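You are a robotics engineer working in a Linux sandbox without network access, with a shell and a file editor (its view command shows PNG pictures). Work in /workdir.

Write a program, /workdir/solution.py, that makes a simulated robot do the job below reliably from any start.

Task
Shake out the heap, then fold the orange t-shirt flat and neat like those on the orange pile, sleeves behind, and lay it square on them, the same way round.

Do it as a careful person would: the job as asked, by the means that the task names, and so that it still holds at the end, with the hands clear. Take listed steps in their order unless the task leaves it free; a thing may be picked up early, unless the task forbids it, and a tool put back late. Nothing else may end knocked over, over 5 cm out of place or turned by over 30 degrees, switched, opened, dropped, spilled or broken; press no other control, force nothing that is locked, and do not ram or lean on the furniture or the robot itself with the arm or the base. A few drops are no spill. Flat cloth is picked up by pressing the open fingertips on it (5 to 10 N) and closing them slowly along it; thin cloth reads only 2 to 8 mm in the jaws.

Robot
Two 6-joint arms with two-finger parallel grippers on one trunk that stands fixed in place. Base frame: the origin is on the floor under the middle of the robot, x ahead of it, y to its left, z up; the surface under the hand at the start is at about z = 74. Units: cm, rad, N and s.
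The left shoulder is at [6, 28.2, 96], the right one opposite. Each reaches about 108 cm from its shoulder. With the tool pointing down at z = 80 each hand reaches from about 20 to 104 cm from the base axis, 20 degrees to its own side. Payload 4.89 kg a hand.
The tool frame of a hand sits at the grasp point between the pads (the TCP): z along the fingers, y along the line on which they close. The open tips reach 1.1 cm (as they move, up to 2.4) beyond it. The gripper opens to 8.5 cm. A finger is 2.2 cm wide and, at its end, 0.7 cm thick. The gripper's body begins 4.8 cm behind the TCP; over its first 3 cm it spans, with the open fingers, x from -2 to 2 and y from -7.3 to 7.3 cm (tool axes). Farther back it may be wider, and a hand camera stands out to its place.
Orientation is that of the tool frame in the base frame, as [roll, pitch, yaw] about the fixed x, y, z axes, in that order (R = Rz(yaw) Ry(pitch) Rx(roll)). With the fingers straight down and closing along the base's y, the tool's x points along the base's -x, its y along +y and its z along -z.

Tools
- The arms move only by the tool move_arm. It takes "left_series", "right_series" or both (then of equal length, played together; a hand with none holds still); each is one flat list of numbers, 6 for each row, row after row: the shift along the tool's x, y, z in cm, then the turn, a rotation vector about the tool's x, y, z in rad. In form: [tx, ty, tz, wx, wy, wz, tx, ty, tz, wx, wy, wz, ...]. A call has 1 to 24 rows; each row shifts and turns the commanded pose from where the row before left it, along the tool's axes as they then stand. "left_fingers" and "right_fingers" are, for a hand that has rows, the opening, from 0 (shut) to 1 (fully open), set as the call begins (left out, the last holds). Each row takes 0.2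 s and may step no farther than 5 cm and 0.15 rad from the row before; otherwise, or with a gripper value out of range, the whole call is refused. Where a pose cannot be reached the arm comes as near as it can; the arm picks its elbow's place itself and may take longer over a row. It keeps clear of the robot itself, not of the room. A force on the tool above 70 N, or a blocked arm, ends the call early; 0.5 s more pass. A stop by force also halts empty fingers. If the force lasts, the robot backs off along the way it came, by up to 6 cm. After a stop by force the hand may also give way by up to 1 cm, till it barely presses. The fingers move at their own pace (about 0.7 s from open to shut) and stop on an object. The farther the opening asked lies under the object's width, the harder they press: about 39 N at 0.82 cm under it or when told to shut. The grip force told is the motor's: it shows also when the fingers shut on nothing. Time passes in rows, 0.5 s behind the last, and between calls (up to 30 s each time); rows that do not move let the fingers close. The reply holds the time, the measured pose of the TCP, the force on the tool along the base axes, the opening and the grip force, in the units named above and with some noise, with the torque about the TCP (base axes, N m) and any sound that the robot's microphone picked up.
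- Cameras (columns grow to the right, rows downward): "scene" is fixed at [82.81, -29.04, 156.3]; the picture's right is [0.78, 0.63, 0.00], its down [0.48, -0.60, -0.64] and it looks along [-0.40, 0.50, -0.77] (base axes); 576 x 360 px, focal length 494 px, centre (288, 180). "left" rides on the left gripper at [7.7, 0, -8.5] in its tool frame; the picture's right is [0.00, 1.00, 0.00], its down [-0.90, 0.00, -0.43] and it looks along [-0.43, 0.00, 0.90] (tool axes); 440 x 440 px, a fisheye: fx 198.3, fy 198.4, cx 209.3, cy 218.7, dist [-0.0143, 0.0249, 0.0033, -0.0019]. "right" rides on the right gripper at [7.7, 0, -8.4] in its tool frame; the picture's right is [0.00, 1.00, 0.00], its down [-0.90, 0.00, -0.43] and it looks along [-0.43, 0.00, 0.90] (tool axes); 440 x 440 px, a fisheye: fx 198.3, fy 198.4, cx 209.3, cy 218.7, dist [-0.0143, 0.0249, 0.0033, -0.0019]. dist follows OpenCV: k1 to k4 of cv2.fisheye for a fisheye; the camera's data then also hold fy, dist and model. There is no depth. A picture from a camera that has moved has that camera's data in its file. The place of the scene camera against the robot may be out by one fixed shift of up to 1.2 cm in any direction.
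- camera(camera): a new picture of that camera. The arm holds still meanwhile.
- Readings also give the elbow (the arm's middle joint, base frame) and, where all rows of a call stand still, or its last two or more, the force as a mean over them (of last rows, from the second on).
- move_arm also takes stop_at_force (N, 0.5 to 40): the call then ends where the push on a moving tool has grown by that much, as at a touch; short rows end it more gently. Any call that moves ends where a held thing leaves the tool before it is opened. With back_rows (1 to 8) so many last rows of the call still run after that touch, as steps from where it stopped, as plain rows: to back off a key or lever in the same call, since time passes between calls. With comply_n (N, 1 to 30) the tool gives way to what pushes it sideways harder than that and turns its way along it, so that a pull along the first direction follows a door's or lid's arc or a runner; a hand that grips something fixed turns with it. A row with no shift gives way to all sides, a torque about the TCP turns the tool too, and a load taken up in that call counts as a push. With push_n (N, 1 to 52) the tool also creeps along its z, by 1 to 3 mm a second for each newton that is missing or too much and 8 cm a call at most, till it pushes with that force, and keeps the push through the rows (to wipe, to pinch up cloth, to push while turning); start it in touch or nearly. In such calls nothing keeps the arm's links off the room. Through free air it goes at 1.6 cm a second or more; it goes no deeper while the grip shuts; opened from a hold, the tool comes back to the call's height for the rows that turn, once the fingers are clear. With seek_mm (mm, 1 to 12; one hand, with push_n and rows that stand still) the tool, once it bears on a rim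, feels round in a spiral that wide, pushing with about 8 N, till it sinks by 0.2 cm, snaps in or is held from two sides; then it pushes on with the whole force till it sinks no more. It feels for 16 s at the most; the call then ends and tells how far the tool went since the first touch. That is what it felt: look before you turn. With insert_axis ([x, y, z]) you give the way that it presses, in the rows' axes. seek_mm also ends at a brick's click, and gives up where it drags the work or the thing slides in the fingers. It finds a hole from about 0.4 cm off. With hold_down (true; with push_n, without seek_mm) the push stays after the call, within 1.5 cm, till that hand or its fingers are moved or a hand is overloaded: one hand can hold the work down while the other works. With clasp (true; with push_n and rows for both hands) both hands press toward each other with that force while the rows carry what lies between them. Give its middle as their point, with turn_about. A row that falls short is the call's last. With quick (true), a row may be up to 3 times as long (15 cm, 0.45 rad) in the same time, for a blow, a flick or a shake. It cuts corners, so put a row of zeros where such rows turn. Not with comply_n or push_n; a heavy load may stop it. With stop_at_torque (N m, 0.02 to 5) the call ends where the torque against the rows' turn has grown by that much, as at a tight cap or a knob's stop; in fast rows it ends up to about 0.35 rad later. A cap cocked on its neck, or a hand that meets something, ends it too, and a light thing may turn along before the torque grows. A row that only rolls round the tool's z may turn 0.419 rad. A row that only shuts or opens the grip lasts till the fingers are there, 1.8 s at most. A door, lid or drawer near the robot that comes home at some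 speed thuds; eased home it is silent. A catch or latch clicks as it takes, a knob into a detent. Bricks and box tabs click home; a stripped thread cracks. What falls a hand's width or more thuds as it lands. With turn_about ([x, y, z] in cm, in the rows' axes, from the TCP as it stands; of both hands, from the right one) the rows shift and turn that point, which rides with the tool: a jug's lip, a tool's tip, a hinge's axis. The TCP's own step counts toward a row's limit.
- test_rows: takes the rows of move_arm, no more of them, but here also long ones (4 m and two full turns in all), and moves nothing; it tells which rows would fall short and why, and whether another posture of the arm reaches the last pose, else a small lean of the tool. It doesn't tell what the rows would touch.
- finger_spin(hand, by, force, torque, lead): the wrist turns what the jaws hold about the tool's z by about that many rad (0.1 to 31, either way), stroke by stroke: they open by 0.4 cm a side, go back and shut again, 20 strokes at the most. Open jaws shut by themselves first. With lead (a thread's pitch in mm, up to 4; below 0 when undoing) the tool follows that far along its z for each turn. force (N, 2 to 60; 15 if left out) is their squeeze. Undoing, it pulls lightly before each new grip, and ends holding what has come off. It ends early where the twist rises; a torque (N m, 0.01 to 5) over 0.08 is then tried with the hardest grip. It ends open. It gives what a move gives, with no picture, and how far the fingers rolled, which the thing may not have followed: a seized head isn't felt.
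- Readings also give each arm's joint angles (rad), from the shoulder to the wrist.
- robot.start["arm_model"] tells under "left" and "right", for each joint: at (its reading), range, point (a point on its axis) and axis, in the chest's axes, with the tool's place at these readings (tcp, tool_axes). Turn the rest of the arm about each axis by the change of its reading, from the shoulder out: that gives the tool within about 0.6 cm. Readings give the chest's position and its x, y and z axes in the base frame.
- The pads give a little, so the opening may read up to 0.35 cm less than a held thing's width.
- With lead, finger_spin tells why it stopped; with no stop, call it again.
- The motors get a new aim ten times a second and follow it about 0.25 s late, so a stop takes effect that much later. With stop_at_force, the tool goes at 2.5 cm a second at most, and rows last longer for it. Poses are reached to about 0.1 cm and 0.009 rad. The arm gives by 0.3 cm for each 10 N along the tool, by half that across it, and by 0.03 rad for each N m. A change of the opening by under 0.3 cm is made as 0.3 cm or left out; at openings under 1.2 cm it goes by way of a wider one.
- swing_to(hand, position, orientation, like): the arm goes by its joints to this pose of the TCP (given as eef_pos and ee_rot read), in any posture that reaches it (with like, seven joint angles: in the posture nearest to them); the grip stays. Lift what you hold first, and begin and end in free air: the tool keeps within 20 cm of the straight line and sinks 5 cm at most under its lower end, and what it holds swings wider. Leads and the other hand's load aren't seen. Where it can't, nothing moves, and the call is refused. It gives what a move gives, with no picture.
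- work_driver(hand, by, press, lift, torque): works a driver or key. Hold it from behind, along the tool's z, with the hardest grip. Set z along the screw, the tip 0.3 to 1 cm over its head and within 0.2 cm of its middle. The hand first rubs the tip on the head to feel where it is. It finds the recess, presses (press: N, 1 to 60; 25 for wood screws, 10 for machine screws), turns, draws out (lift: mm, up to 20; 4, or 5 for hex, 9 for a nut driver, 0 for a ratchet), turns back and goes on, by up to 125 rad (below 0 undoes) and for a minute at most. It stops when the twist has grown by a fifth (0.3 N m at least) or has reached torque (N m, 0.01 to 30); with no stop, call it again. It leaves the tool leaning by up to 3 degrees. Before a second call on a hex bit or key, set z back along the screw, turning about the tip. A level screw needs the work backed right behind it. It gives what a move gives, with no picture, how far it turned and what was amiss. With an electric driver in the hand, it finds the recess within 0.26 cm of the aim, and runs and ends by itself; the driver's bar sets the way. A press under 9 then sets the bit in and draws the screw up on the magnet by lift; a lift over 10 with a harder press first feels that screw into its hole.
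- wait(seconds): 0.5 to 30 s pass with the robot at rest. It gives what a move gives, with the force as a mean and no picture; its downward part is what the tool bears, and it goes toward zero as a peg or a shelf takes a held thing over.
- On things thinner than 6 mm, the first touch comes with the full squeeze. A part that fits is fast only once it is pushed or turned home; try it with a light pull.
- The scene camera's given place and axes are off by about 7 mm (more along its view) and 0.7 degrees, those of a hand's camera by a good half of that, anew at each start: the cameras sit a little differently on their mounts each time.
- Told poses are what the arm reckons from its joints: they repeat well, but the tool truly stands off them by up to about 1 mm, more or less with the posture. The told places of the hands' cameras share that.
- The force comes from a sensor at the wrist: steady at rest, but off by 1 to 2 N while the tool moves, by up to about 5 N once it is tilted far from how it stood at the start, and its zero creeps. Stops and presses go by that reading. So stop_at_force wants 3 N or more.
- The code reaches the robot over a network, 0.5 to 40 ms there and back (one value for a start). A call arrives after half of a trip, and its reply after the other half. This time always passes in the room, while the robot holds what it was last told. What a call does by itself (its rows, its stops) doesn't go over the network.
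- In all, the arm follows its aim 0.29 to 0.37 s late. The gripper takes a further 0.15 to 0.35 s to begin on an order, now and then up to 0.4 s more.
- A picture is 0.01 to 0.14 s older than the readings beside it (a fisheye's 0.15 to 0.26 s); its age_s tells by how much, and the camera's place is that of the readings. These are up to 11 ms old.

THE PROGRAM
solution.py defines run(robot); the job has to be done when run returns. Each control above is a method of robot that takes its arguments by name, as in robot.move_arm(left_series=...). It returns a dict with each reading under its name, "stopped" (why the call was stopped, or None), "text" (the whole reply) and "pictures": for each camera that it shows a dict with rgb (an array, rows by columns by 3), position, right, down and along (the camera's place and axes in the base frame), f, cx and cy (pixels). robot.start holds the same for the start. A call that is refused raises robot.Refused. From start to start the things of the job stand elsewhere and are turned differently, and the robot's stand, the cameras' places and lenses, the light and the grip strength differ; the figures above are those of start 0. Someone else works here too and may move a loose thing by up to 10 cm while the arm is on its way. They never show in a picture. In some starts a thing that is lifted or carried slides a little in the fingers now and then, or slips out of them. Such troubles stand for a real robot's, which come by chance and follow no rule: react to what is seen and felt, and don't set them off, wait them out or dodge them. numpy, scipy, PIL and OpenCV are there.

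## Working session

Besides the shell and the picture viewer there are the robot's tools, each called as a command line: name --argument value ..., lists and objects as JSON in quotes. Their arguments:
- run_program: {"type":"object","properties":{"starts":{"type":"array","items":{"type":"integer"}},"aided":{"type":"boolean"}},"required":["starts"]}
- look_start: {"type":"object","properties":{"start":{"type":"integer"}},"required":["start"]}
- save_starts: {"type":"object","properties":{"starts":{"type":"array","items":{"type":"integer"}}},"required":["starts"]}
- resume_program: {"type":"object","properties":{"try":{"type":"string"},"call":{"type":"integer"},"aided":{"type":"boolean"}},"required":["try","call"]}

Start 0 reads:
time: 0.0
left_eef_pos: [63.66, 28.77, 111.63]
left_ee_rot: [-3.141, 0.0, -3.141]
left_wrist_force: [0.0, 0.0, 0.0]
left_torque: [0.0, 0.0, 0.0]
left_finger_gap: 8.51
left_grasp_force: 0.1
left_joint angles: [-0.003, 0.201, 0.0, 1.417, 1.618, 1.571, -0.003]
left_elbow: [14.5, 41.3, 137.58]
right_eef_pos: [59.52, -22.62, 101.04]
right_ee_rot: [-3.142, 0.0, -3.141]
right_wrist_force: [0.0, 0.0, 0.0]
right_torque: [0.0, 0.0, 0.0]
right_finger_gap: 8.51
right_grasp_force: 0.0
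right_joint angles: [0.11, 0.194, 0.0, 1.702, 1.895, 1.571, 0.11]
right_elbow: [14.0, -40.4, 137.68]
chest position: [-0.0, 0.01, 95.98]
chest axes: [[1.0, 0.0, 0.0], [0.0, 1.0, 0.0], [0.0, 0.0, 1.0]]
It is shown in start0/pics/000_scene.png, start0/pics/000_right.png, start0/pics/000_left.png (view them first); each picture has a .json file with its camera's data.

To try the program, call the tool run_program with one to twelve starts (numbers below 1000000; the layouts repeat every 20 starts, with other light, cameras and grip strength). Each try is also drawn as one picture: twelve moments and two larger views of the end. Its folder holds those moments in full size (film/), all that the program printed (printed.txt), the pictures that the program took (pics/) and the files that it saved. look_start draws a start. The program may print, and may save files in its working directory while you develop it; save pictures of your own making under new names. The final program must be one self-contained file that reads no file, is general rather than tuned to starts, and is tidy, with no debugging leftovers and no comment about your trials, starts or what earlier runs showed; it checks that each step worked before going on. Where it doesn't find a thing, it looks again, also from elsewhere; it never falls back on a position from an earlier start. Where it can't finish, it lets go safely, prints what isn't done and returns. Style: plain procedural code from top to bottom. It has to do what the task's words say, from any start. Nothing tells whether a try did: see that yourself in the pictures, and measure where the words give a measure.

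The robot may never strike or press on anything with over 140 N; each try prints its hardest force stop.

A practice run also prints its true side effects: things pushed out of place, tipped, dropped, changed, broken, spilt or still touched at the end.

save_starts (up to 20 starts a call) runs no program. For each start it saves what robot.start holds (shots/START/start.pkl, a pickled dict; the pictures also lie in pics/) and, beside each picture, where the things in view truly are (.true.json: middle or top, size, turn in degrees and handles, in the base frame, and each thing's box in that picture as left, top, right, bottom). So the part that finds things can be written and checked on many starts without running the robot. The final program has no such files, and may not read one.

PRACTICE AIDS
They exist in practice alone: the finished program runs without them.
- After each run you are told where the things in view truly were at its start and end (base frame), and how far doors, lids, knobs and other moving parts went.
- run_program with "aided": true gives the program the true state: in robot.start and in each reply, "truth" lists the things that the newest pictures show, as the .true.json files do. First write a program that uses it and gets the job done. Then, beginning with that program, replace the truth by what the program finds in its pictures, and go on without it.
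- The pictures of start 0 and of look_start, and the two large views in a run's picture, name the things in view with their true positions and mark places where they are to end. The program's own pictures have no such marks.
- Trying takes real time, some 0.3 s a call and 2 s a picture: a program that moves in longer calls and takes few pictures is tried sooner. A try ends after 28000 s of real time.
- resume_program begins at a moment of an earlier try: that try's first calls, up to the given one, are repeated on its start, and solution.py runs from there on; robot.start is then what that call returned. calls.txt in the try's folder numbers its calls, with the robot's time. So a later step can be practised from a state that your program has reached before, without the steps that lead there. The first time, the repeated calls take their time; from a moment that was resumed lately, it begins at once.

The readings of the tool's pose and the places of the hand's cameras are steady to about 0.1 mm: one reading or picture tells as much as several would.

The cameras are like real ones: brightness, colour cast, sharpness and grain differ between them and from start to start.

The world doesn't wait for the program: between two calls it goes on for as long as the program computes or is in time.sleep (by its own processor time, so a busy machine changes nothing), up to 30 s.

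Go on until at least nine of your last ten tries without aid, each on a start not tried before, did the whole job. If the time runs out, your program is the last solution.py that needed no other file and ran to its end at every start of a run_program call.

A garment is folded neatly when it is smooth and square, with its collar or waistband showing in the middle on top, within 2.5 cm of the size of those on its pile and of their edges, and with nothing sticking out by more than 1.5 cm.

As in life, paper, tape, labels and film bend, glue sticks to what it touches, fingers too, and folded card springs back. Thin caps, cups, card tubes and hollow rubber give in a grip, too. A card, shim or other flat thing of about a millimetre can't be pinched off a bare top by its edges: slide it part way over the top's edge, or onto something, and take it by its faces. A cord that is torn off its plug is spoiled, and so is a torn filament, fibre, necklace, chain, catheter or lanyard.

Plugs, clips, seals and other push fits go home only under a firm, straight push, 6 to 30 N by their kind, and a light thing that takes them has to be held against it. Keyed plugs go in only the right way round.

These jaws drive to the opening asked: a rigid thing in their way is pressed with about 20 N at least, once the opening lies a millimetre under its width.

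```bash
cd /workdir; ls -laR . | head -50; cat start0/pics/*.json; nproc; free -g; python3 -c "import cv2, scipy, numpy; print(cv2.__version__, scipy.__version__, numpy.__version__)"; pip list 2>/dev/null
```

```text
.:
total 16
drwxr-xr-x  4 agent agent 4096 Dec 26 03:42 .
drwxr-xr-x 22 root  root  4096 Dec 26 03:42 ..
drwxr-xr-x  2 agent agent 4096 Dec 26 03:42 pics
drwxr-xr-x  3 agent agent 4096 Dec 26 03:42 start0

./pics:
total 8
drwxr-xr-x 2 agent agent 4096 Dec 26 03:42 .
drwxr-xr-x 4 agent agent 4096 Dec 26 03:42 ..

./start0:
total 12
drwxr-xr-x 3 agent agent 4096 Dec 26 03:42 .
drwxr-xr-x 4 agent agent 4096 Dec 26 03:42 ..
drwxr-xr-x 2 agent agent 4096 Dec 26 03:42 pics

./start0/pics:
total 776
drwxr-xr-x 2 agent agent   4096 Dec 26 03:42 .
drwxr-xr-x 3 agent agent   4096 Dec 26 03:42 ..
-rw-r--r-- 1 agent agent    269 Jan  1  1970 000_left.json
-rw-r--r-- 1 agent agent 243368 Jan  1  1970 000_left.png
-rw-r--r-- 1 agent agent    268 Jan  1  1970 000_right.json
-rw-r--r-- 1 agent agent 219622 Jan  1  1970 000_right.png
-rw-r--r-- 1 agent agent    194 Jan  1  1970 000_scene.json
-rw-r--r-- 1 agent agent 305043 Jan  1  1970 000_scene.png
{"position": [55.96, 28.69, 120.03], "right": [0.0005, 1.0, -0.003], "down": [0.9028, 0.0009, 0.4302], "along": [0.4302, -0.003, -0.9028], "f": 198.3, "cx": 209.3, "cy": 218.7, "fy": 198.4, "dist": [-0.0143, 0.0249, 0.0033, -0.0019], "model": "fisheye", "age_s": 0.209}{"position": [51.83, -22.67, 109.49], "right": [0.0004, 1.0, -0.0015], "down": [0.9028, 0.0002, 0.43], "along": [0.43, -0.0016, -0.9028], "f": 198.3, "cx": 209.3, "cy": 218.7, "fy": 198.4, "dist": [-0.0143, 0.0249, 0.0033, -0.0019], "model": "fisheye", "age_s": 0.211}{"position": [82.81, -29.04, 156.3], "right": [0.7795, 0.6265, 0.0], "down": [0.4822, -0.5999, -0.6384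], "along": [-0.3999, 0.4976, -0.7697], "f": 494.5, "cx": 288.0, "cy": 180.0, "age_s": 0.07}2
               total        used        free      shared  buff/cache   available
Mem:               3           0           3           0           0           3
Swap:              0           0           0
4.12.0 1.16.1 2.3.5
```

View /workdir/start0/pics/000_scene.png

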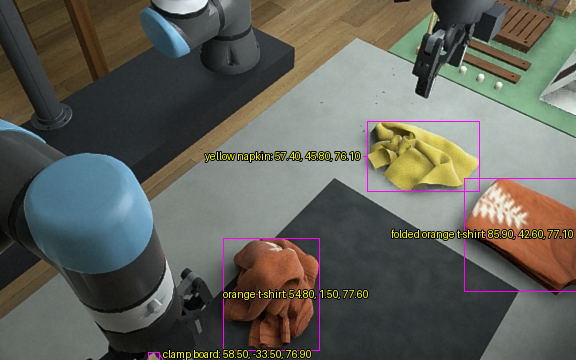

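View /workdir/start0/pics/000_right.png

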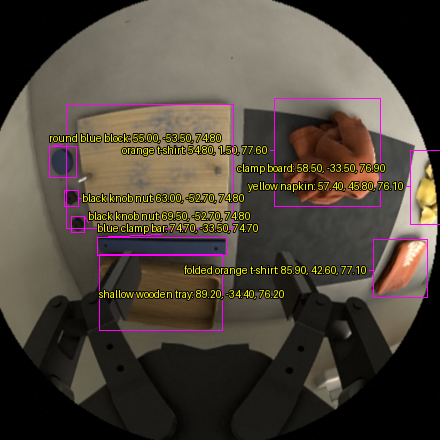

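View /workdir/start0/pics/000_left.png

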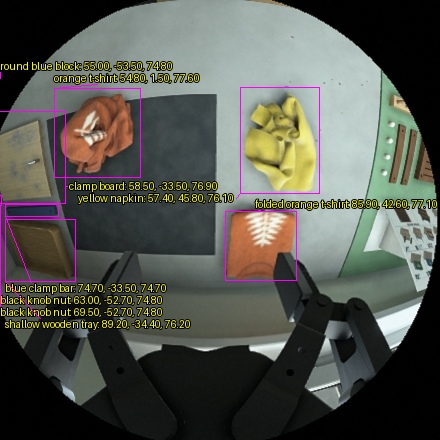

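save_starts --starts '[0,1,2,3,4,5,6,7,8,9,10,11,12,13,14,15,16,17,18,19]'

```text
shots/0: start.pkl, pics/000_scene.true.json, pics/000_right.true.json, pics/000_left.true.json
shots/1: start.pkl, pics/000_scene.true.json, pics/000_right.true.json, pics/000_left.true.json
shots/2: start.pkl, pics/000_scene.true.json, pics/000_right.true.json, pics/000_left.true.json
shots/3: start.pkl, pics/000_scene.true.json, pics/000_right.true.json, pics/000_left.true.json
shots/4: start.pkl, pics/000_scene.true.json, pics/000_right.true.json, pics/000_left.true.json
shots/5: start.pkl, pics/000_scene.true.json, pics/000_right.true.json, pics/000_left.true.json
shots/6: start.pkl, pics/000_scene.true.json, pics/000_right.true.json, pics/000_left.true.json
shots/7: start.pkl, pics/000_scene.true.json, pics/000_right.true.json, pics/000_left.true.json
shots/8: start.pkl, pics/000_scene.true.json, pics/000_right.true.json, pics/000_left.true.json
shots/9: start.pkl, pics/000_scene.true.json, pics/000_right.true.json, pics/000_left.true.json
shots/10: start.pkl, pics/000_scene.true.json, pics/000_right.true.json, pics/000_left.true.json
shots/11: start.pkl, pics/000_scene.true.json, pics/000_right.true.json, pics/000_left.true.json
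shots/12: start.pkl, pics/000_scene.true.json, pics/000_right.true.json, pics/000_left.true.json
shots/13: start.pkl, pics/000_scene.true.json, pics/000_right.true.json, pics/000_left.true.json
shots/14: start.pkl, pics/000_scene.true.json, pics/000_right.true.json, pics/000_left.true.json
shots/15: start.pkl, pics/000_scene.true.json, pics/000_right.true.json, pics/000_left.true.json
shots/16: start.pkl, pics/000_scene.true.json, pics/000_right.true.json, pics/000_left.true.json
shots/17: start.pkl, pics/000_scene.true.json, pics/000_right.true.json, pics/000_left.true.json
shots/18: start.pkl, pics/000_scene.true.json, pics/000_right.true.json, pics/000_left.true.json
shots/19: start.pkl, pics/000_scene.true.json, pics/000_right.true.json, pics/000_left.true.json
```

```bash
cd /workdir; ls -R shots/0; cat shots/0/pics/000_left.true.json; echo; python3 -c "
import pickle
s=pickle.load(open('shots/0/start.pkl','rb'))
for k,v in s.items():
    if k=='pictures':
        for c,p in v.items(): print(c,{a:(b if a!='rgb' else b.shape) for a,b in p.items()})
    else: print(k,v)
"
```

```text
shots/0:
pics
start.pkl

shots/0/pics:
000_left.json
000_left.png
000_left.true.json
000_right.json
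000_right.png
000_right.true.json
000_scene.json
000_scene.png
000_scene.true.json
{"time_s": 0.0, "things": [{"name": "orange t-shirt", "centre": [54.8, 1.5, 77.6], "corners": [[45.6, 8.1, 74.3], [52.0, -7.9, 74.4], [63.6, -5.0, 76.8], [57.8, 10.9, 74.4]], "top_z": 86.4, "own_corners": [[48.8, 1.3, 74.4], [54.5, 1.8, 74.3], [58.2, -7.8, 74.3], [50.5, 8.6, 74.3]], "lies_open": 0.19, "neck": [63.2, 0.1, 74.4], "box": [54, 88, 140, 177]}, {"name": "clamp board", "centre": [58.5, -33.5, 76.9], "size": [29.0, 23.0, 5.8], "yaw": -90.0, "tilt": 0, "foot_top_z": [74.0, 79.8], "box": [-19, 111, 65, 203]}, {"name": "blue clamp bar", "centre": [74.7, -33.5, 74.7], "size": [29.0, 3.2, 1.4], "yaw": -90.0, "tilt": 0, "foot_top_z": [74.0, 75.4], "box": [5, 204, 58, 216]}, {"name": "black knob nut", "centre": [63.0, -52.7, 74.8], "size": [3.2, 3.2, 1.7], "yaw": 90.0, "tilt": 0, "foot_top_z": [74.0, 75.7], "box": [-11, 178, -4, 189]}, {"name": "yellow napkin", "centre": [57.4, 45.8, 76.1], "corners": [[45.5, 47.3, 74.1], [51.9, 38.4, 75.2], [69.8, 45.1, 74.1], [69.3, 56.1, 74.1]], "top_z": 80.5, "own_corners": [[53.3, 51.2, 74.0], [49.5, 39.9, 75.0], [55.0, 38.0, 74.1], [69.3, 56.1, 74.1]], "lies_open": 0.26, "box": [240, 87, 319, 193]}, {"name": "round blue block", "centre": [55.0, -53.5, 74.8], "size": [5.4, 5.4, 1.6], "yaw": 90.0, "tilt": 0, "foot_top_z": [74.0, 75.6], "box": [-18, 153, -6, 173]}, {"name": "black knob nut", "centre": [69.5, -52.7, 74.8], "size": [3.2, 3.2, 1.7], "yaw": 90.0, "tilt": 0, "foot_top_z": [74.0, 75.7], "box": [-6, 195, 1, 205]}, {"name": "shallow wooden tray", "centre": [89.2, -34.4, 76.2], "size": [28.0, 21.0, 4.5], "yaw": -94.0, "tilt": 0, "foot_top_z": [74.0, 78.5], "box": [5, 219, 75, 281]}, {"name": "folded orange t-shirt", "centre": [85.9, 42.6, 77.1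], "size": [18.9, 22.9, 2.1], "yaw": -90.0, "tilt": 0, "foot_top_z": [76.1, 78.2], "box": [225, 211, 296, 280]}]}
stopped None
text time: 0.0
left_eef_pos: [63.66, 28.77, 111.63]
left_ee_rot: [-3.141, 0.0, -3.141]
left_wrist_force: [0.0, 0.0, 0.0]
left_torque: [0.0, 0.0, 0.0]
left_finger_gap: 8.51
left_grasp_force: 0.1
left_joint angles: [-0.003, 0.201, 0.0, 1.417, 1.618, 1.571, -0.003]
left_elbow: [14.5, 41.3, 137.58]
right_eef_pos: [59.52, -22.62, 101.04]
right_ee_rot: [-3.142, 0.0, -3.141]
right_wrist_force: [0.0, 0.0, 0.0]
right_torque: [0.0, 0.0, 0.0]
right_finger_gap: 8.51
right_grasp_force: 0.0
right_joint angles: [0.11, 0.194, 0.0, 1.702, 1.895, 1.571, 0.11]
right_elbow: [14.0, -40.4, 137.68]
chest position: [-0.0, 0.01, 95.98]
chest axes: [[1.0, 0.0, 0.0], [0.0, 1.0, 0.0], [0.0, 0.0, 1.0]]
time 0.0
left_eef_pos [63.66, 28.77, 111.63]
left_ee_rot [-3.141, 0.0, -3.141]
left_wrist_force [0.0, 0.0, 0.0]
left_torque [0.0, 0.0, 0.0]
left_finger_gap 8.51
left_grasp_force 0.1
left_joint angles [-0.003, 0.201, 0.0, 1.417, 1.618, 1.571, -0.003]
left_elbow [14.5, 41.3, 137.58]
right_eef_pos [59.52, -22.62, 101.04]
right_ee_rot [-3.142, 0.0, -3.141]
right_wrist_force [0.0, 0.0, 0.0]
right_torque [0.0, 0.0, 0.0]
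right_finger_gap 8.51
right_grasp_force 0.0
right_joint angles [0.11, 0.194, 0.0, 1.702, 1.895, 1.571, 0.11]
right_elbow [14.0, -40.4, 137.68]
chest position [-0.0, 0.01, 95.98]
chest axes [[1.0, 0.0, 0.0], [0.0, 1.0, 0.0], [0.0, 0.0, 1.0]]
scene {'position': array([ 82.81, -29.04, 156.3 ]), 'right': array([0.7795, 0.6265, 0.    ]), 'down': array([ 0.4822, -0.5999, -0.6384]), 'along': array([-0.3999,  0.4976, -0.7697]), 'f': 494.5, 'cx': 288.0, 'cy': 180.0, 'age_s': 0.07, 'rgb': (360, 576, 3)}
right {'position': array([ 51.83, -22.67, 109.49]), 'right': array([ 4.0e-04,  1.0e+00, -1.5e-03]), 'down': array([9.028e-01, 2.000e-04, 4.300e-01]), 'along': array([ 0.43  , -0.0016, -0.9028]), 'f': 198.3, 'cx': 209.3, 'cy': 218.7, 'fy': 198.4, 'dist': array([-0.0143,  0.0249,  0.0033, -0.0019]), 'model': 'fisheye', 'age_s': 0.211, 'rgb': (440, 440, 3)}
left {'position': array([ 55.96,  28.69, 120.03]), 'right': array([ 5.e-04,  1.e+00, -3.e-03]), 'down': array([9.028e-01, 9.000e-04, 4.302e-01]), 'along': array([ 0.4302, -0.003 , -0.9028]), 'f': 198.3, 'cx': 209.3, 'cy': 218.7, 'fy': 198.4, 'dist': array([-0.0143,  0.0249,  0.0033, -0.0019]), 'model': 'fisheye', 'age_s': 0.209, 'rgb': (440, 440, 3)}
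arm_model {'left': {'at': [-0.00297, 0.20036, 0.0, 1.41668, 1.61722, 1.5701, -0.00297], 'range': [[-2.96706, 2.96706], [-1.65806, 1.95477], [0.0, 0.0], [0.03491, 2.86234], [-1.15192, 4.76475], [-2.96706, 2.96706], [-3.05433, 3.05433]], 'point': [[6.0, 42.0, 0.0], [6.04, 28.2, 0.0], [6.04, 28.2, 0.0], [14.46, 41.33, 41.65], [53.62, 41.44, 39.84], [53.66, 28.74, 39.84], [63.66, 28.77, 29.84]], 'axis': [[0.0, 0.0, -1.0], [-0.003, 1.0, 0.0], [0.0, 0.0, 0.0], [-0.003, 1.0, 0.0], [0.003, -1.0, 0.0], [1.0, 0.003, 0.0002], [-0.0002, 0.0006, 1.0]], 'slides': [False, False, False, False, False, False, False], 'tcp': [63.66, 28.76, 15.63], 'tool_axes': [[-1.0, 0.0001, -0.0002], [0.0001, 1.0, -0.0006], [0.0002, -0.0006, -1.0]]}, 'right': {'at': [0.10961, 0.19303, 0.0, 1.7017, 1.89508, 1.57045, 0.10996], 'range': [[-2.96706, 2.96706], [-1.65806, 1.95477], [0.0, 0.0], [0.03491, 2.86234], [-1.15192, 4.76475], [-2.96706, 2.96706], [-3.05433, 3.05433]], 'point': [[6.0, -42.0, 0.0], [4.49, -28.28, 0.0], [4.49, -28.28, 0.0], [14.02, -40.41, 41.71], [50.96, -36.35, 29.24], [49.57, -23.72, 29.24], [59.52, -22.62, 19.24]], 'axis': [[0.0, 0.0, 1.0], [-0.1094, 0.994, 0.0], [0.0, 0.0, 0.0], [-0.1094, 0.994, 0.0], [0.1094, -0.994, 0.0], [-0.994, -0.1094, -0.0004], [0.0003, 0.0004, -1.0]], 'slides': [False, False, False, False, False, False, False], 'tcp': [59.52, -22.62, 5.04], 'tool_axes': [[-1.0, 0.0003, -0.0003], [0.0003, 1.0, 0.0004], [0.0003, 0.0004, -1.0]]}}
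```

```bash
cd /workdir; mkdir -p viz; python3 -c "
import pickle, numpy as np, cv2
for g in range(5):
    rows=[]
    for i in range(g*4,g*4+4):
        s=pickle.load(open(f'shots/{i}/start.pkl','rb'))
        P=s['pictures']
        sc=P['scene']['rgb']; sc=cv2.copyMakeBorder(sc,0,440-sc.shape[0],0,0,0)
        r=np.hstack([sc,P['right']['rgb'],P['left']['rgb']]).copy()
        cv2.putText(r,str(i),(10,420),0,1,(255,255,255),2)
        rows.append(r)
    cv2.imwrite(f'viz/starts{g}.png',np.vstack(rows)[:,:,::-1])
"
```

```text
(no output)
```

View /workdir/viz/starts0.png

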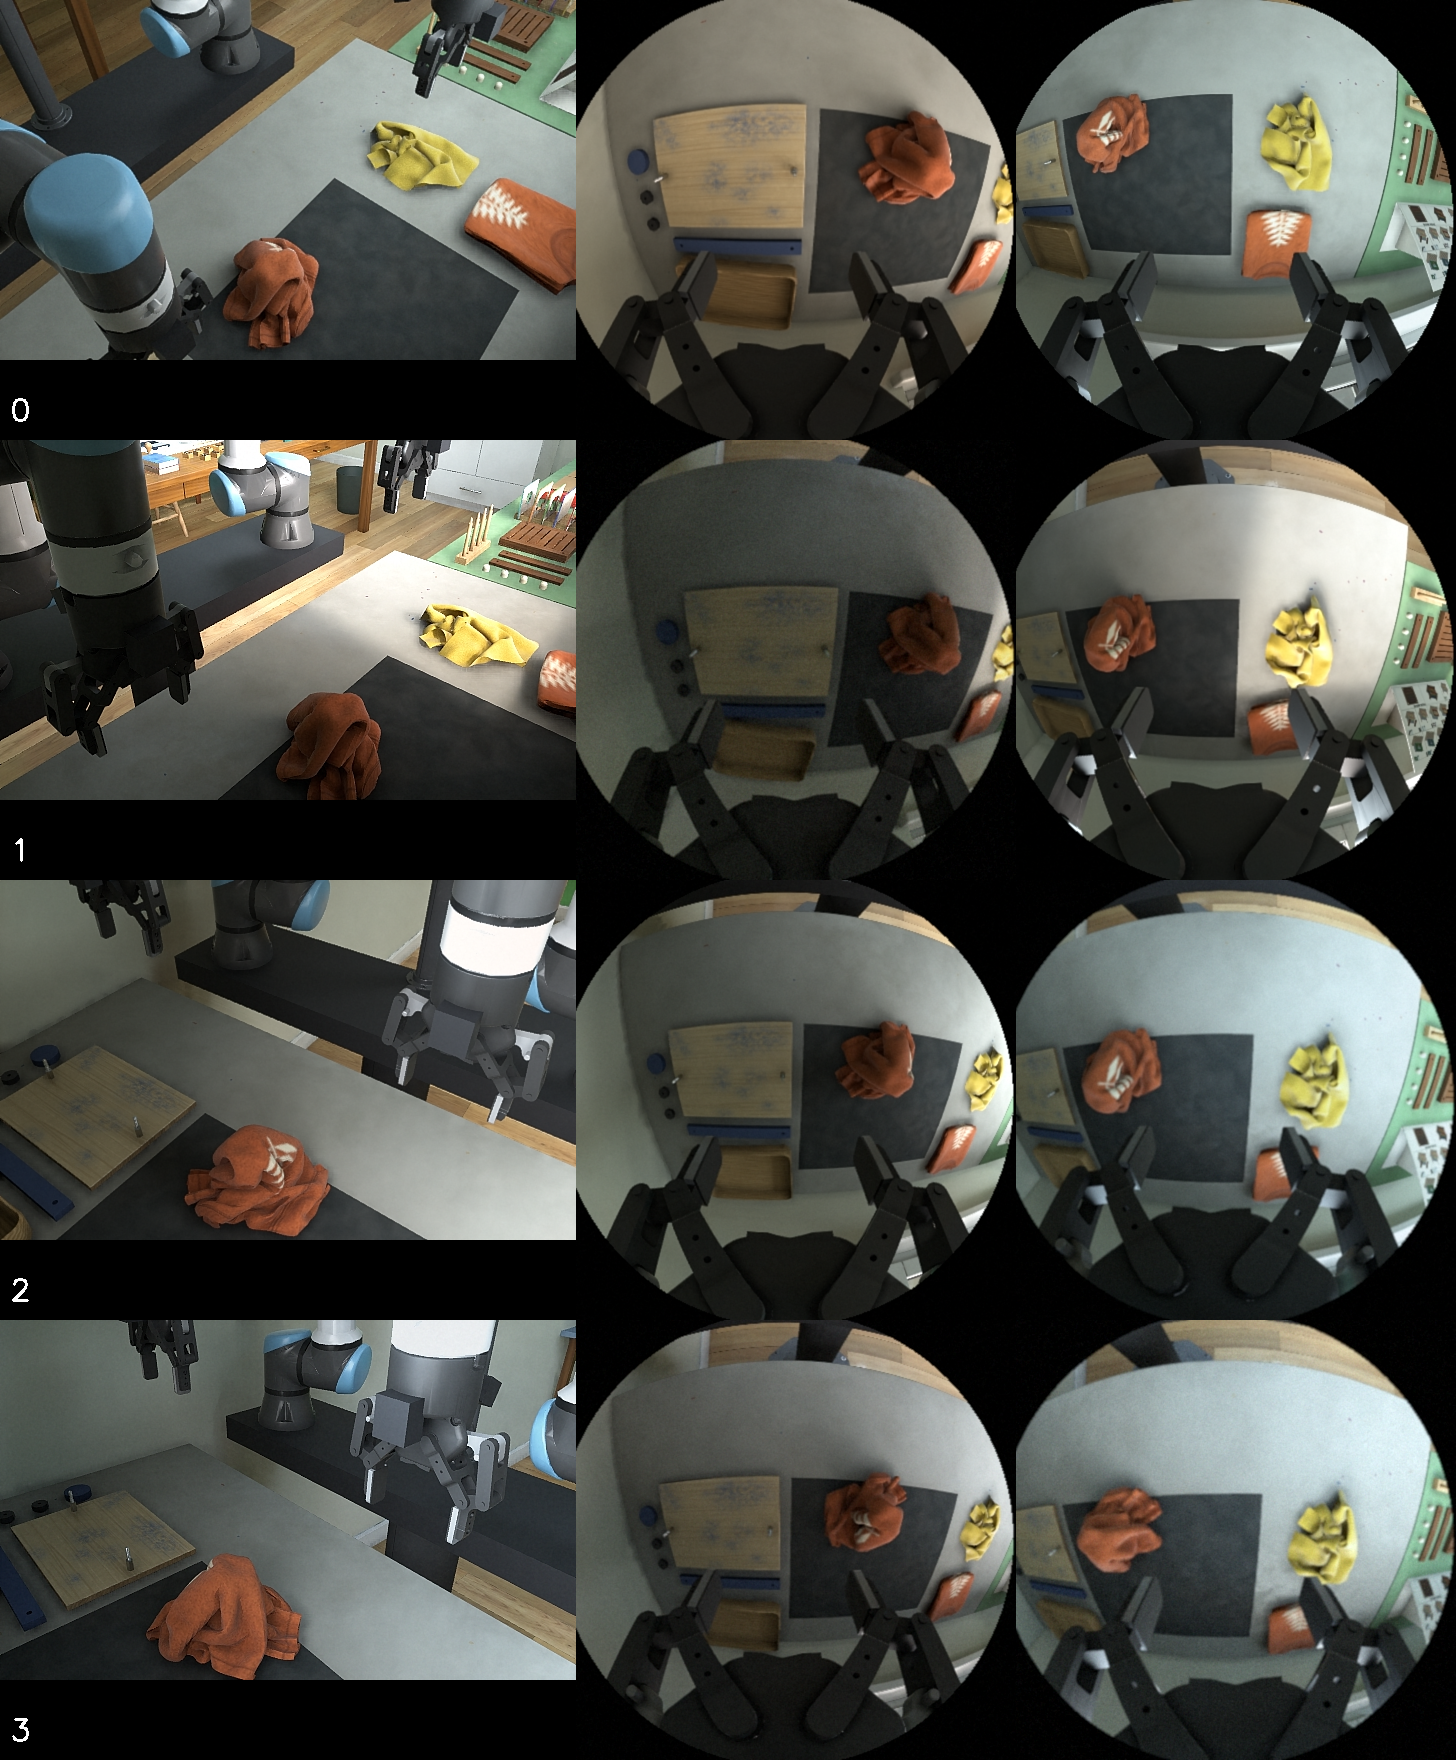

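View /workdir/viz/starts1.png

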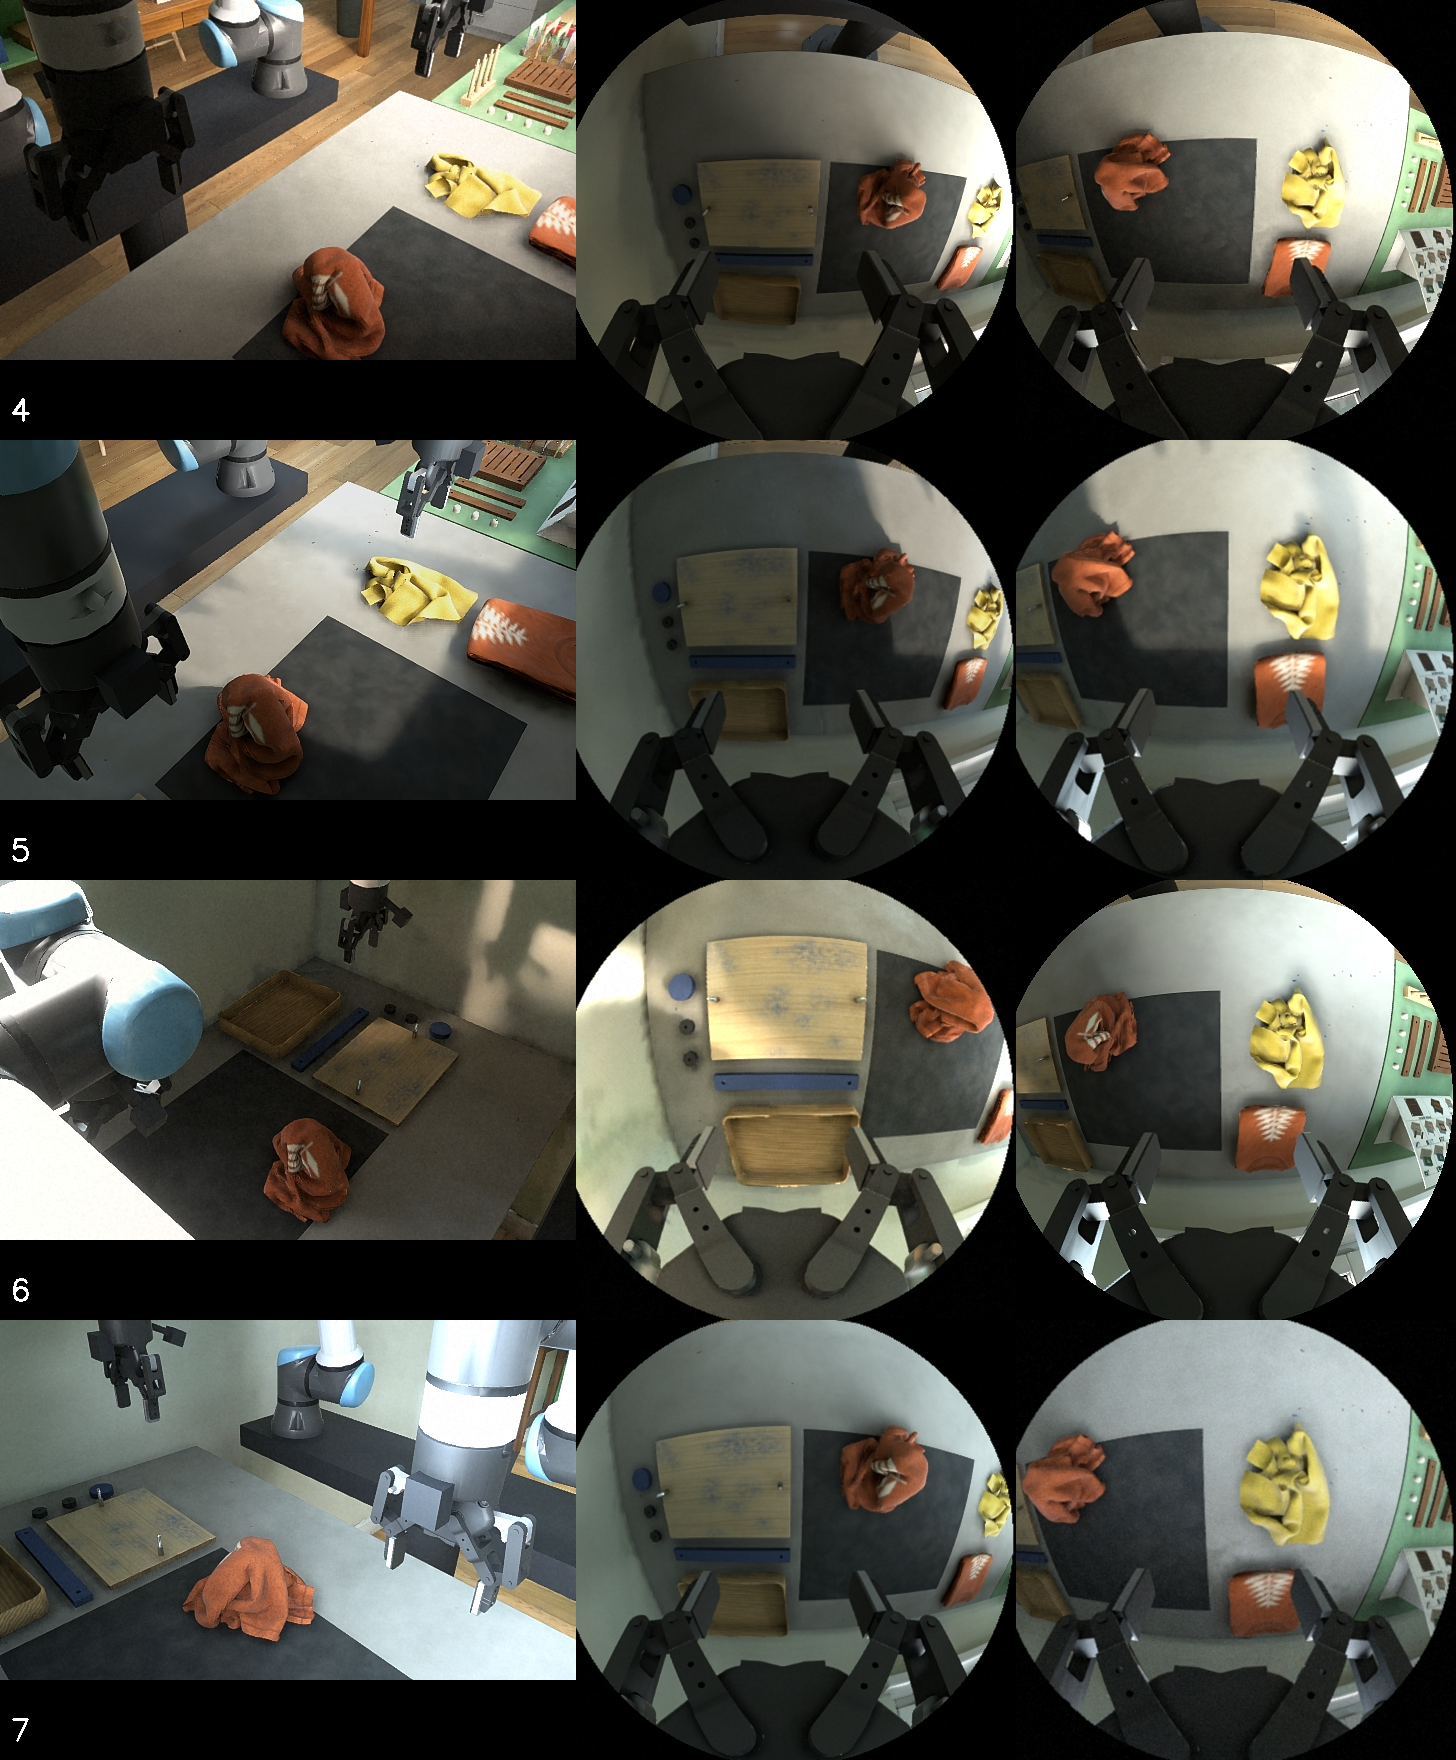

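```bash
cd /workdir; python3 -c "
import json,glob
for i in range(20):
    T={}
    for f in glob.glob(f'shots/{i}/pics/*.true.json'):
        for t in json.load(open(f))['things']: T[(t['name'],tuple(t['centre']))]=t
    print('---',i)
    for k,t in T.items():
        if 'shirt' in k[0]: print('  ',{a:b for a,b in t.items() if a not in('box','corners','own_corners','tilt')})
    print('    others:',[(k[0],k[1][:2],t.get('foot_top_z',[0,t.get('top_z')])[1]) for k,t in T.items() if 'shirt' not in k[0]])
"
```

```text
--- 0
   {'name': 'orange t-shirt', 'centre': [54.8, 1.5, 77.6], 'top_z': 86.4, 'lies_open': 0.19, 'neck': [63.2, 0.1, 74.4]}
   {'name': 'folded orange t-shirt', 'centre': [85.9, 42.6, 77.1], 'size': [18.9, 22.9, 2.1], 'yaw': -90.0, 'foot_top_z': [76.1, 78.2]}
    others: [('clamp board', (58.5, -33.5), 79.8), ('blue clamp bar', (74.7, -33.5), 75.4), ('black knob nut', (63.0, -52.7), 75.7), ('yellow napkin', (57.4, 45.8), 80.5), ('round blue block', (55.0, -53.5), 75.6), ('black knob nut', (69.5, -52.7), 75.7), ('shallow wooden tray', (89.2, -34.4), 78.5)]
--- 1
   {'name': 'orange t-shirt', 'centre': [59.8, -8.5, 77.6], 'top_z': 86.4, 'lies_open': 0.19, 'neck': [68.2, -9.9, 74.4]}
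    others: [('clamp board', (63.5, -43.5), 79.8), ('blue clamp bar', (79.7, -43.5), 75.4), ('round blue block', (60.0, -63.5), 75.6), ('black knob nut', (68.0, -62.7), 75.7), ('yellow napkin', (62.4, 35.8), 80.5), ('black knob nut', (74.5, -62.7), 75.7)]
--- 2
   {'name': 'orange t-shirt', 'centre': [54.8, 1.5, 77.6], 'top_z': 86.4, 'lies_open': 0.19, 'neck': [63.2, 0.1, 74.4]}
    others: [('yellow napkin', (57.4, 45.8), 80.5), ('clamp board', (58.5, -33.5), 79.8), ('blue clamp bar', (74.7, -33.5), 75.4)]
--- 3
   {'name': 'orange t-shirt', 'centre': [59.1, 5.5, 77.6], 'top_z': 86.4, 'lies_open': 0.19, 'neck': [50.8, 6.9, 74.2]}
    others: [('yellow napkin', (62.4, 50.8), 80.5), ('clamp board', (63.5, -28.5), 79.8), ('blue clamp bar', (79.7, -28.5), 75.4)]
--- 4
   {'name': 'orange t-shirt', 'centre': [59.1, -4.5, 77.6], 'top_z': 86.4, 'lies_open': 0.19, 'neck': [50.8, -3.1, 74.2]}
    others: [('clamp board', (63.5, -38.5), 79.8), ('yellow napkin', (62.4, 40.8), 80.5)]
--- 5
   {'name': 'orange t-shirt', 'centre': [54.1, -9.5, 77.6], 'top_z': 86.4, 'lies_open': 0.19, 'neck': [45.8, -8.1, 74.2]}
   {'name': 'folded orange t-shirt', 'centre': [84.0, 36.2, 77.1], 'size': [18.9, 22.9, 2.1], 'yaw': -81.0, 'foot_top_z': [76.1, 78.2]}
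   {'name': 'folded orange t-shirt', 'centre': [85.1, 37.3, 75.0], 'size': [18.9, 22.9, 2.1], 'yaw': -83.0, 'foot_top_z': [73.8, 76.2]}
    others: [('yellow napkin', (57.4, 35.8), 80.5), ('clamp board', (58.5, -43.5), 79.8), ('blue clamp bar', (74.7, -43.5), 75.4)]
--- 6
   {'name': 'orange t-shirt', 'centre': [54.8, -3.5, 77.6], 'top_z': 86.4, 'lies_open': 0.19, 'neck': [63.2, -4.9, 74.4]}
   {'name': 'folded orange t-shirt', 'centre': [85.2, 38.3, 77.1], 'size': [18.9, 22.9, 2.1], 'yaw': -90.0, 'foot_top_z': [76.1, 78.2]}
    others: [('blue clamp bar', (74.7, -38.5), 75.4), ('clamp board', (58.5, -38.5), 79.8), ('black knob nut', (69.5, -57.7), 75.7), ('black knob nut', (63.0, -57.7), 75.7), ('shallow wooden tray', (90.5, -37.2), 78.5), ('round blue block', (55.0, -58.5), 75.6), ('yellow napkin', (57.4, 40.8), 80.5)]
--- 7
   {'name': 'orange t-shirt', 'centre': [59.1, 0.5, 77.6], 'top_z': 86.4, 'lies_open': 0.19, 'neck': [50.8, 1.9, 74.2]}
   {'name': 'folded orange t-shirt', 'centre': [91.7, 44.3, 77.1], 'size': [18.9, 22.9, 2.1], 'yaw': -85.0, 'foot_top_z': [76.1, 78.2]}
   {'name': 'folded orange t-shirt', 'centre': [92.9, 45.1, 75.0], 'size': [18.9, 22.9, 2.1], 'yaw': -88.0, 'foot_top_z': [73.8, 76.2]}
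    others: [('yellow napkin', (62.4, 45.8), 80.5), ('clamp board', (63.5, -33.5), 79.8), ('blue clamp bar', (79.7, -33.5), 75.4), ('black knob nut', (68.0, -52.7), 75.7)]
--- 8
   {'name': 'orange t-shirt', 'centre': [54.8, 6.5, 77.6], 'top_z': 86.4, 'lies_open': 0.19, 'neck': [63.2, 5.1, 74.4]}
   {'name': 'folded orange t-shirt', 'centre': [84.0, 48.8, 77.1], 'size': [18.9, 22.9, 2.1], 'yaw': -83.0, 'foot_top_z': [76.1, 78.2]}
   {'name': 'folded orange t-shirt', 'centre': [85.2, 49.7, 75.0], 'size': [18.9, 22.9, 2.1], 'yaw': -86.0, 'foot_top_z': [73.8, 76.2]}
    others: [('clamp board', (58.5, -28.5), 79.8), ('yellow napkin', (57.4, 50.8), 80.5), ('blue clamp bar', (74.7, -28.5), 75.4), ('round blue block', (55.0, -48.5), 75.6), ('black knob nut', (63.0, -47.7), 75.7)]
--- 9
   {'name': 'orange t-shirt', 'centre': [64.8, 1.5, 77.6], 'top_z': 86.4, 'lies_open': 0.19, 'neck': [73.2, 0.1, 74.4]}
   {'name': 'folded orange t-shirt', 'centre': [93.3, 43.9, 77.1], 'size': [18.9, 22.9, 2.1], 'yaw': -80.0, 'foot_top_z': [76.1, 78.2]}
   {'name': 'folded orange t-shirt', 'centre': [94.4, 45.1, 75.0], 'size': [18.9, 22.9, 2.1], 'yaw': -83.0, 'foot_top_z': [73.8, 76.2]}
    others: [('yellow napkin', (67.4, 45.8), 80.5), ('clamp board', (68.5, -33.5), 79.8)]
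--- 10
   {'name': 'orange t-shirt', 'centre': [54.1, 0.5, 77.6], 'top_z': 86.4, 'lies_open': 0.19, 'neck': [45.8, 1.9, 74.2]}
    others: [('clamp board', (58.5, -33.5), 79.8), ('yellow napkin', (57.4, 45.8), 80.5), ('blue clamp bar', (74.7, -33.5), 75.4)]
--- 11
   {'name': 'orange t-shirt', 'centre': [59.1, -4.5, 77.6], 'top_z': 86.4, 'lies_open': 0.19, 'neck': [50.8, -3.1, 74.2]}
   {'name': 'folded orange t-shirt', 'centre': [88.5, 40.4, 77.1], 'size': [18.9, 22.9, 2.1], 'yaw': -89.0, 'foot_top_z': [76.1, 78.2]}
    others: [('clamp board', (63.5, -38.5), 79.8), ('yellow napkin', (62.4, 40.8), 80.5), ('blue clamp bar', (79.7, -38.5), 75.4), ('black knob nut', (68.0, -57.7), 75.7), ('round blue block', (60.0, -58.5), 75.6), ('black knob nut', (74.5, -57.7), 75.7)]
--- 12
   {'name': 'orange t-shirt', 'centre': [59.8, 6.5, 77.6], 'top_z': 86.4, 'lies_open': 0.19, 'neck': [68.2, 5.1, 74.4]}
   {'name': 'folded orange t-shirt', 'centre': [87.9, 48.3, 77.1], 'size': [18.9, 22.9, 2.1], 'yaw': -86.0, 'foot_top_z': [76.1, 78.2]}
   {'name': 'folded orange t-shirt', 'centre': [89.1, 48.9, 75.0], 'size': [18.9, 22.9, 2.1], 'yaw': -89.0, 'foot_top_z': [73.8, 76.2]}
    others: [('yellow napkin', (62.4, 50.8), 80.5), ('clamp board', (63.5, -28.5), 79.8), ('blue clamp bar', (79.7, -28.5), 75.4)]
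--- 13
   {'name': 'orange t-shirt', 'centre': [54.1, 0.5, 77.6], 'top_z': 86.4, 'lies_open': 0.19, 'neck': [45.8, 1.9, 74.2]}
    others: [('clamp board', (58.5, -33.5), 79.8), ('blue clamp bar', (74.7, -33.5), 75.4), ('yellow napkin', (57.4, 45.8), 80.5), ('black knob nut', (63.0, -52.7), 75.7), ('black knob nut', (69.5, -52.7), 75.7), ('round blue block', (55.0, -53.5), 75.6), ('shallow wooden tray', (89.6, -36.5), 78.5)]
--- 14
   {'name': 'orange t-shirt', 'centre': [59.8, -8.5, 77.6], 'top_z': 86.4, 'lies_open': 0.19, 'neck': [68.2, -9.9, 74.4]}
   {'name': 'folded orange t-shirt', 'centre': [89.6, 36.8, 77.1], 'size': [18.9, 22.9, 2.1], 'yaw': -102.0, 'foot_top_z': [76.1, 78.2]}
    others: [('clamp board', (63.5, -43.5), 79.8), ('blue clamp bar', (79.7, -43.5), 75.4), ('black knob nut', (68.0, -62.7), 75.7), ('black knob nut', (74.5, -62.7), 75.7), ('round blue block', (60.0, -63.5), 75.6), ('yellow napkin', (62.4, 35.8), 80.5), ('shallow wooden tray', (95.3, -42.7), 78.5)]
--- 15
   {'name': 'orange t-shirt', 'centre': [54.1, 5.5, 77.6], 'top_z': 86.4, 'lies_open': 0.19, 'neck': [45.8, 6.9, 74.2]}
   {'name': 'folded orange t-shirt', 'centre': [83.8, 47.8, 77.1], 'size': [18.9, 22.9, 2.1], 'yaw': -85.0, 'foot_top_z': [76.1, 78.2]}
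   {'name': 'folded orange t-shirt', 'centre': [85.0, 48.5, 75.0], 'size': [18.9, 22.9, 2.1], 'yaw': -88.0, 'foot_top_z': [73.8, 76.2]}
    others: [('yellow napkin', (57.4, 50.8), 80.5), ('clamp board', (58.5, -28.5), 79.8), ('blue clamp bar', (74.7, -28.5), 75.4)]
--- 16
   {'name': 'orange t-shirt', 'centre': [59.8, 6.5, 77.6], 'top_z': 86.4, 'lies_open': 0.19, 'neck': [68.2, 5.1, 74.4]}
    others: [('yellow napkin', (62.4, 50.8), 80.5), ('clamp board', (63.5, -28.5), 79.8), ('blue clamp bar', (79.7, -28.5), 75.4)]
--- 17
   {'name': 'orange t-shirt', 'centre': [54.1, 0.5, 77.6], 'top_z': 86.4, 'lies_open': 0.19, 'neck': [45.8, 1.9, 74.2]}
   {'name': 'folded orange t-shirt', 'centre': [85.4, 45.4, 77.1], 'size': [18.9, 22.9, 2.1], 'yaw': -87.0, 'foot_top_z': [76.1, 78.2]}
    others: [('yellow napkin', (57.4, 45.8), 80.5), ('clamp board', (58.5, -33.5), 79.8), ('blue clamp bar', (74.7, -33.5), 75.4)]
--- 18
   {'name': 'orange t-shirt', 'centre': [54.1, 5.5, 77.6], 'top_z': 86.4, 'lies_open': 0.19, 'neck': [45.8, 6.9, 74.2]}
   {'name': 'folded orange t-shirt', 'centre': [82.7, 49.6, 77.1], 'size': [18.9, 22.9, 2.1], 'yaw': -86.0, 'foot_top_z': [76.1, 78.2]}
    others: [('clamp board', (58.5, -28.5), 79.8), ('yellow napkin', (57.4, 50.8), 80.5), ('blue clamp bar', (74.7, -28.5), 75.4), ('round blue block', (55.0, -48.5), 75.6)]
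--- 19
   {'name': 'orange t-shirt', 'centre': [54.8, 1.5, 77.6], 'top_z': 86.4, 'lies_open': 0.19, 'neck': [63.2, 0.1, 74.4]}
   {'name': 'folded orange t-shirt', 'centre': [84.4, 46.7, 77.1], 'size': [18.9, 22.9, 2.1], 'yaw': -84.0, 'foot_top_z': [76.1, 78.2]}
    others: [('yellow napkin', (57.4, 45.8), 80.5), ('clamp board', (58.5, -33.5), 79.8), ('blue clamp bar', (74.7, -33.5), 75.4)]
```

```bash
cd /workdir; cat > devlib.py <<'EOF'
import numpy as np, cv2, pickle, json
def project(pic, P):
    P=np.asarray(P,float)-np.asarray(pic['position'])
    x=P@np.asarray(pic['right']); y=P@np.asarray(pic['down']); z=P@np.asarray(pic['along'])
    if 'dist' in pic:
        r=np.hypot(x,y)+1e-9; t=np.arctan2(r,z); k=pic['dist']; t2=t*t
        d=t*(1+t2*(k[0]+t2*(k[1]+t2*(k[2]+t2*k[3]))))
        d=np.where(t<1.4,d,10)
        return np.stack([pic['cx']+pic['f']*d*x/r, pic['cy']+pic['fy']*d*y/r],-1)
    z=np.maximum(z,1e-3)
    return np.stack([pic['cx']+pic['f']*x/z, pic['cy']+pic['f']*y/z],-1)
def ortho(pic,z=74,x0=10,x1=115,y0=-75,y1=75,res=0.2):
    xs=np.arange(x1,x0,-res); ys=np.arange(y1,y0,-res)
    X,Y=np.meshgrid(xs,ys,indexing='ij')
    uv=project(pic,np.stack([X,Y,np.full_like(X,z)],-1)).astype(np.float32)
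    return cv2.remap(pic['rgb'],uv[...,0],uv[...,1],cv2.INTER_CUBIC)
def grid(img,x0=10,x1=115,y0=-75,y1=75,res=0.2,step=10):
    img=img.copy()
    for x in range(int(np.ceil(x0/step))*step,int(x1)+1,step):
        r=int((x1-x)/res); cv2.line(img,(0,r),(12,r),(255,255,0),1); cv2.putText(img,str(x),(14,r+4),0,0.4,(255,255,0),1)
        for y in range(int(np.ceil(y0/step))*step,int(y1)+1,step):
            c=int((y1-y)/res); cv2.circle(img,(c,r),1,(0,255,255),-1)
    for y in range(int(np.ceil(y0/step))*step,int(y1)+1,step):
        c=int((y1-y)/res); cv2.putText(img,str(y),(c-10,12),0,0.4,(255,255,0),1)
    return img
def save(n,img): cv2.imwrite(n,np.ascontiguousarray(img[:,:,::-1]) if img.ndim==3 else img)
def loadpic(path):
    d=json.load(open(path[:-4]+'.json')); d={k:(np.array(v) if isinstance(v,list) else v) for k,v in d.items()}
    d['rgb']=cv2.imread(path)[:,:,::-1].copy(); return d
EOF
python3 -c "
from devlib import *
s=pickle.load(open('shots/0/start.pkl','rb'))
a=grid(ortho(s['pictures']['left'])); b=grid(ortho(s['pictures']['right']))
save('viz/o.png',np.vstack([a,b]))
for i in range(20):
    s=pickle.load(open(f'shots/{i}/start.pkl','rb'))
    p=s['pictures']['scene']
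    print(i,p['position'],p['along'],p['f'],s['left_eef_pos'],s['right_eef_pos'],s['left_ee_rot'],s['right_ee_rot'],s['pictures']['left']['f'],s['chest position'])
"
```

```text
0 [ 82.81 -29.04 156.3 ] [-0.3999  0.4976 -0.7697] 494.5 [63.66, 28.77, 111.63] [59.52, -22.62, 101.04] [-3.141, 0.0, -3.141] [-3.142, 0.0, -3.141] 198.3 [-0.0, 0.01, 95.98]
1 [ 89.99 -55.66 135.91] [-0.5593  0.6264 -0.5429] 494.5 [53.4, 16.98, 108.53] [57.42, -38.1, 102.25] [-3.142, 0.0, -3.14] [-3.138, 0.002, -3.141] 198.3 [0.01, 0.02, 96.01]
2 [ 88.8   32.18 139.38] [-0.6234 -0.4539 -0.6367] 494.5 [50.62, 24.11, 104.27] [52.32, -20.24, 108.98] [-3.141, 0.0, -3.142] [-3.14, 0.002, -3.141] 198.3 [0.0, 0.0, 96.01]
3 [ 87.67  51.29 128.  ] [-0.5743 -0.6522 -0.4948] 494.5 [52.1, 28.8, 102.95] [54.58, -12.78, 106.75] [-3.141, 0.0, -3.141] [3.142, 0.0, 3.141] 198.3 [-0.01, -0.0, 96.01]
4 [ 86.74 -49.17 142.27] [-0.5166  0.5998 -0.6111] 494.5 [58.54, 18.0, 111.22] [52.62, -31.79, 111.33] [3.142, 0.0, -3.14] [3.141, 0.0, 3.141] 198.3 [0.01, -0.0, 95.99]
5 [ 85.31 -41.78 149.99] [-0.4349  0.5408 -0.72  ] 494.5 [63.23, 19.6, 106.24] [60.41, -31.5, 111.06] [-3.141, 0.0, -3.139] [3.142, 0.0, 3.142] 198.3 [0.01, -0.01, 95.98]
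6 [ 21.9   40.98 156.11] [ 0.4663 -0.5636 -0.6818] 494.5 [59.69, 26.7, 109.87] [69.1, -38.83, 101.7] [-3.14, 0.0, -3.141] [3.141, 0.0, -3.141] 198.3 [0.0, -0.01, 95.99]
7 [ 98.98  50.25 132.36] [-0.6063 -0.6319 -0.4828] 494.5 [63.55, 34.09, 101.88] [64.55, -20.13, 105.13] [-3.141, 0.0, 3.142] [3.141, 0.0, 3.141] 198.3 [0.01, 0.0, 96.0]
8 [ 97.13  14.58 152.89] [-0.6624 -0.1115 -0.7408] 494.5 [67.77, 31.39, 103.29] [52.53, -19.53, 107.65] [-3.142, 0.0, -3.141] [-3.141, 0.0, -3.142] 198.3 [0.0, -0.01, 96.0]
9 [ 92.22  52.28 143.83] [-0.4813 -0.6031 -0.636 ] 452.3 [68.86, 36.46, 101.01] [51.11, -23.0, 110.66] [-3.141, 0.0, 3.141] [-3.141, 0.0, -3.14] 198.3 [-0.02, -0.02, 96.0]
10 [ 93.95  18.82 143.58] [-0.6803 -0.2898 -0.6732] 494.5 [57.47, 22.48, 106.4] [50.17, -25.1, 110.57] [-3.142, 0.0, 3.141] [-3.14, 0.0, 3.142] 198.3 [0.01, -0.0, 95.99]
11 [ 98.8   15.93 150.72] [-0.6453 -0.2651 -0.7164] 494.5 [61.41, 25.99, 108.19] [60.82, -32.56, 108.35] [-3.142, 0.0, -3.141] [3.141, 0.0, 3.141] 198.3 [0.0, -0.02, 96.01]
12 [ 97.94  15.55 148.76] [-0.6714 -0.1269 -0.7301] 494.5 [62.32, 31.34, 104.85] [52.52, -19.53, 109.22] [3.142, 0.0, 3.142] [3.142, 0.0, 3.142] 198.3 [-0.01, 0.01, 96.0]
13 [ 22.03  62.53 133.24] [ 0.3922 -0.806  -0.4434] 494.5 [58.83, 26.74, 110.28] [60.96, -29.39, 108.29] [-3.142, -0.002, -3.141] [3.142, 0.0, -3.142] 198.3 [0.0, -0.02, 96.0]
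14 [  3.51 -60.83 133.81] [ 0.7112  0.5504 -0.4373] 494.5 [63.26, 12.58, 103.93] [66.76, -43.18, 103.64] [3.141, 0.0, 3.142] [3.141, -0.002, -3.14] 198.3 [0.0, 0.0, 96.0]
15 [ 83.25  47.35 144.07] [-0.48   -0.5643 -0.6717] 494.5 [57.13, 34.63, 103.46] [54.31, -13.56, 109.39] [3.142, 0.0, 3.141] [3.141, 0.0, -3.14] 198.3 [-0.0, -0.01, 96.02]
16 [ 93.15 -11.96 143.4 ] [-0.6142  0.3334 -0.7152] 494.5 [54.81, 36.15, 106.63] [54.79, -11.95, 106.65] [-3.14, 0.002, -3.138] [3.142, -0.001, -3.136] 198.3 [0.01, 0.01, 95.99]
17 [ 83.61 -23.28 151.95] [-0.4602  0.4362 -0.7733] 494.5 [57.7, 31.15, 107.58] [57.37, -18.33, 111.3] [-3.142, 0.0, -3.141] [-3.14, -0.001, 3.138] 198.3 [0.01, -0.01, 95.99]
18 [ 97.04  38.65 142.91] [-0.6484 -0.4552 -0.6102] 494.5 [62.75, 30.76, 111.52] [52.52, -19.51, 108.68] [-3.14, 0.002, 3.142] [-3.141, 0.0, -3.142] 198.3 [-0.01, -0.0, 95.99]
19 [ 99.22  31.86 130.55] [-0.775  -0.3715 -0.5112] 494.5 [52.77, 30.41, 103.5] [53.41, -17.08, 106.68] [-3.141, -0.002, -3.142] [-3.141, 0.0, 3.141] 198.3 [0.02, -0.01, 96.01]
```

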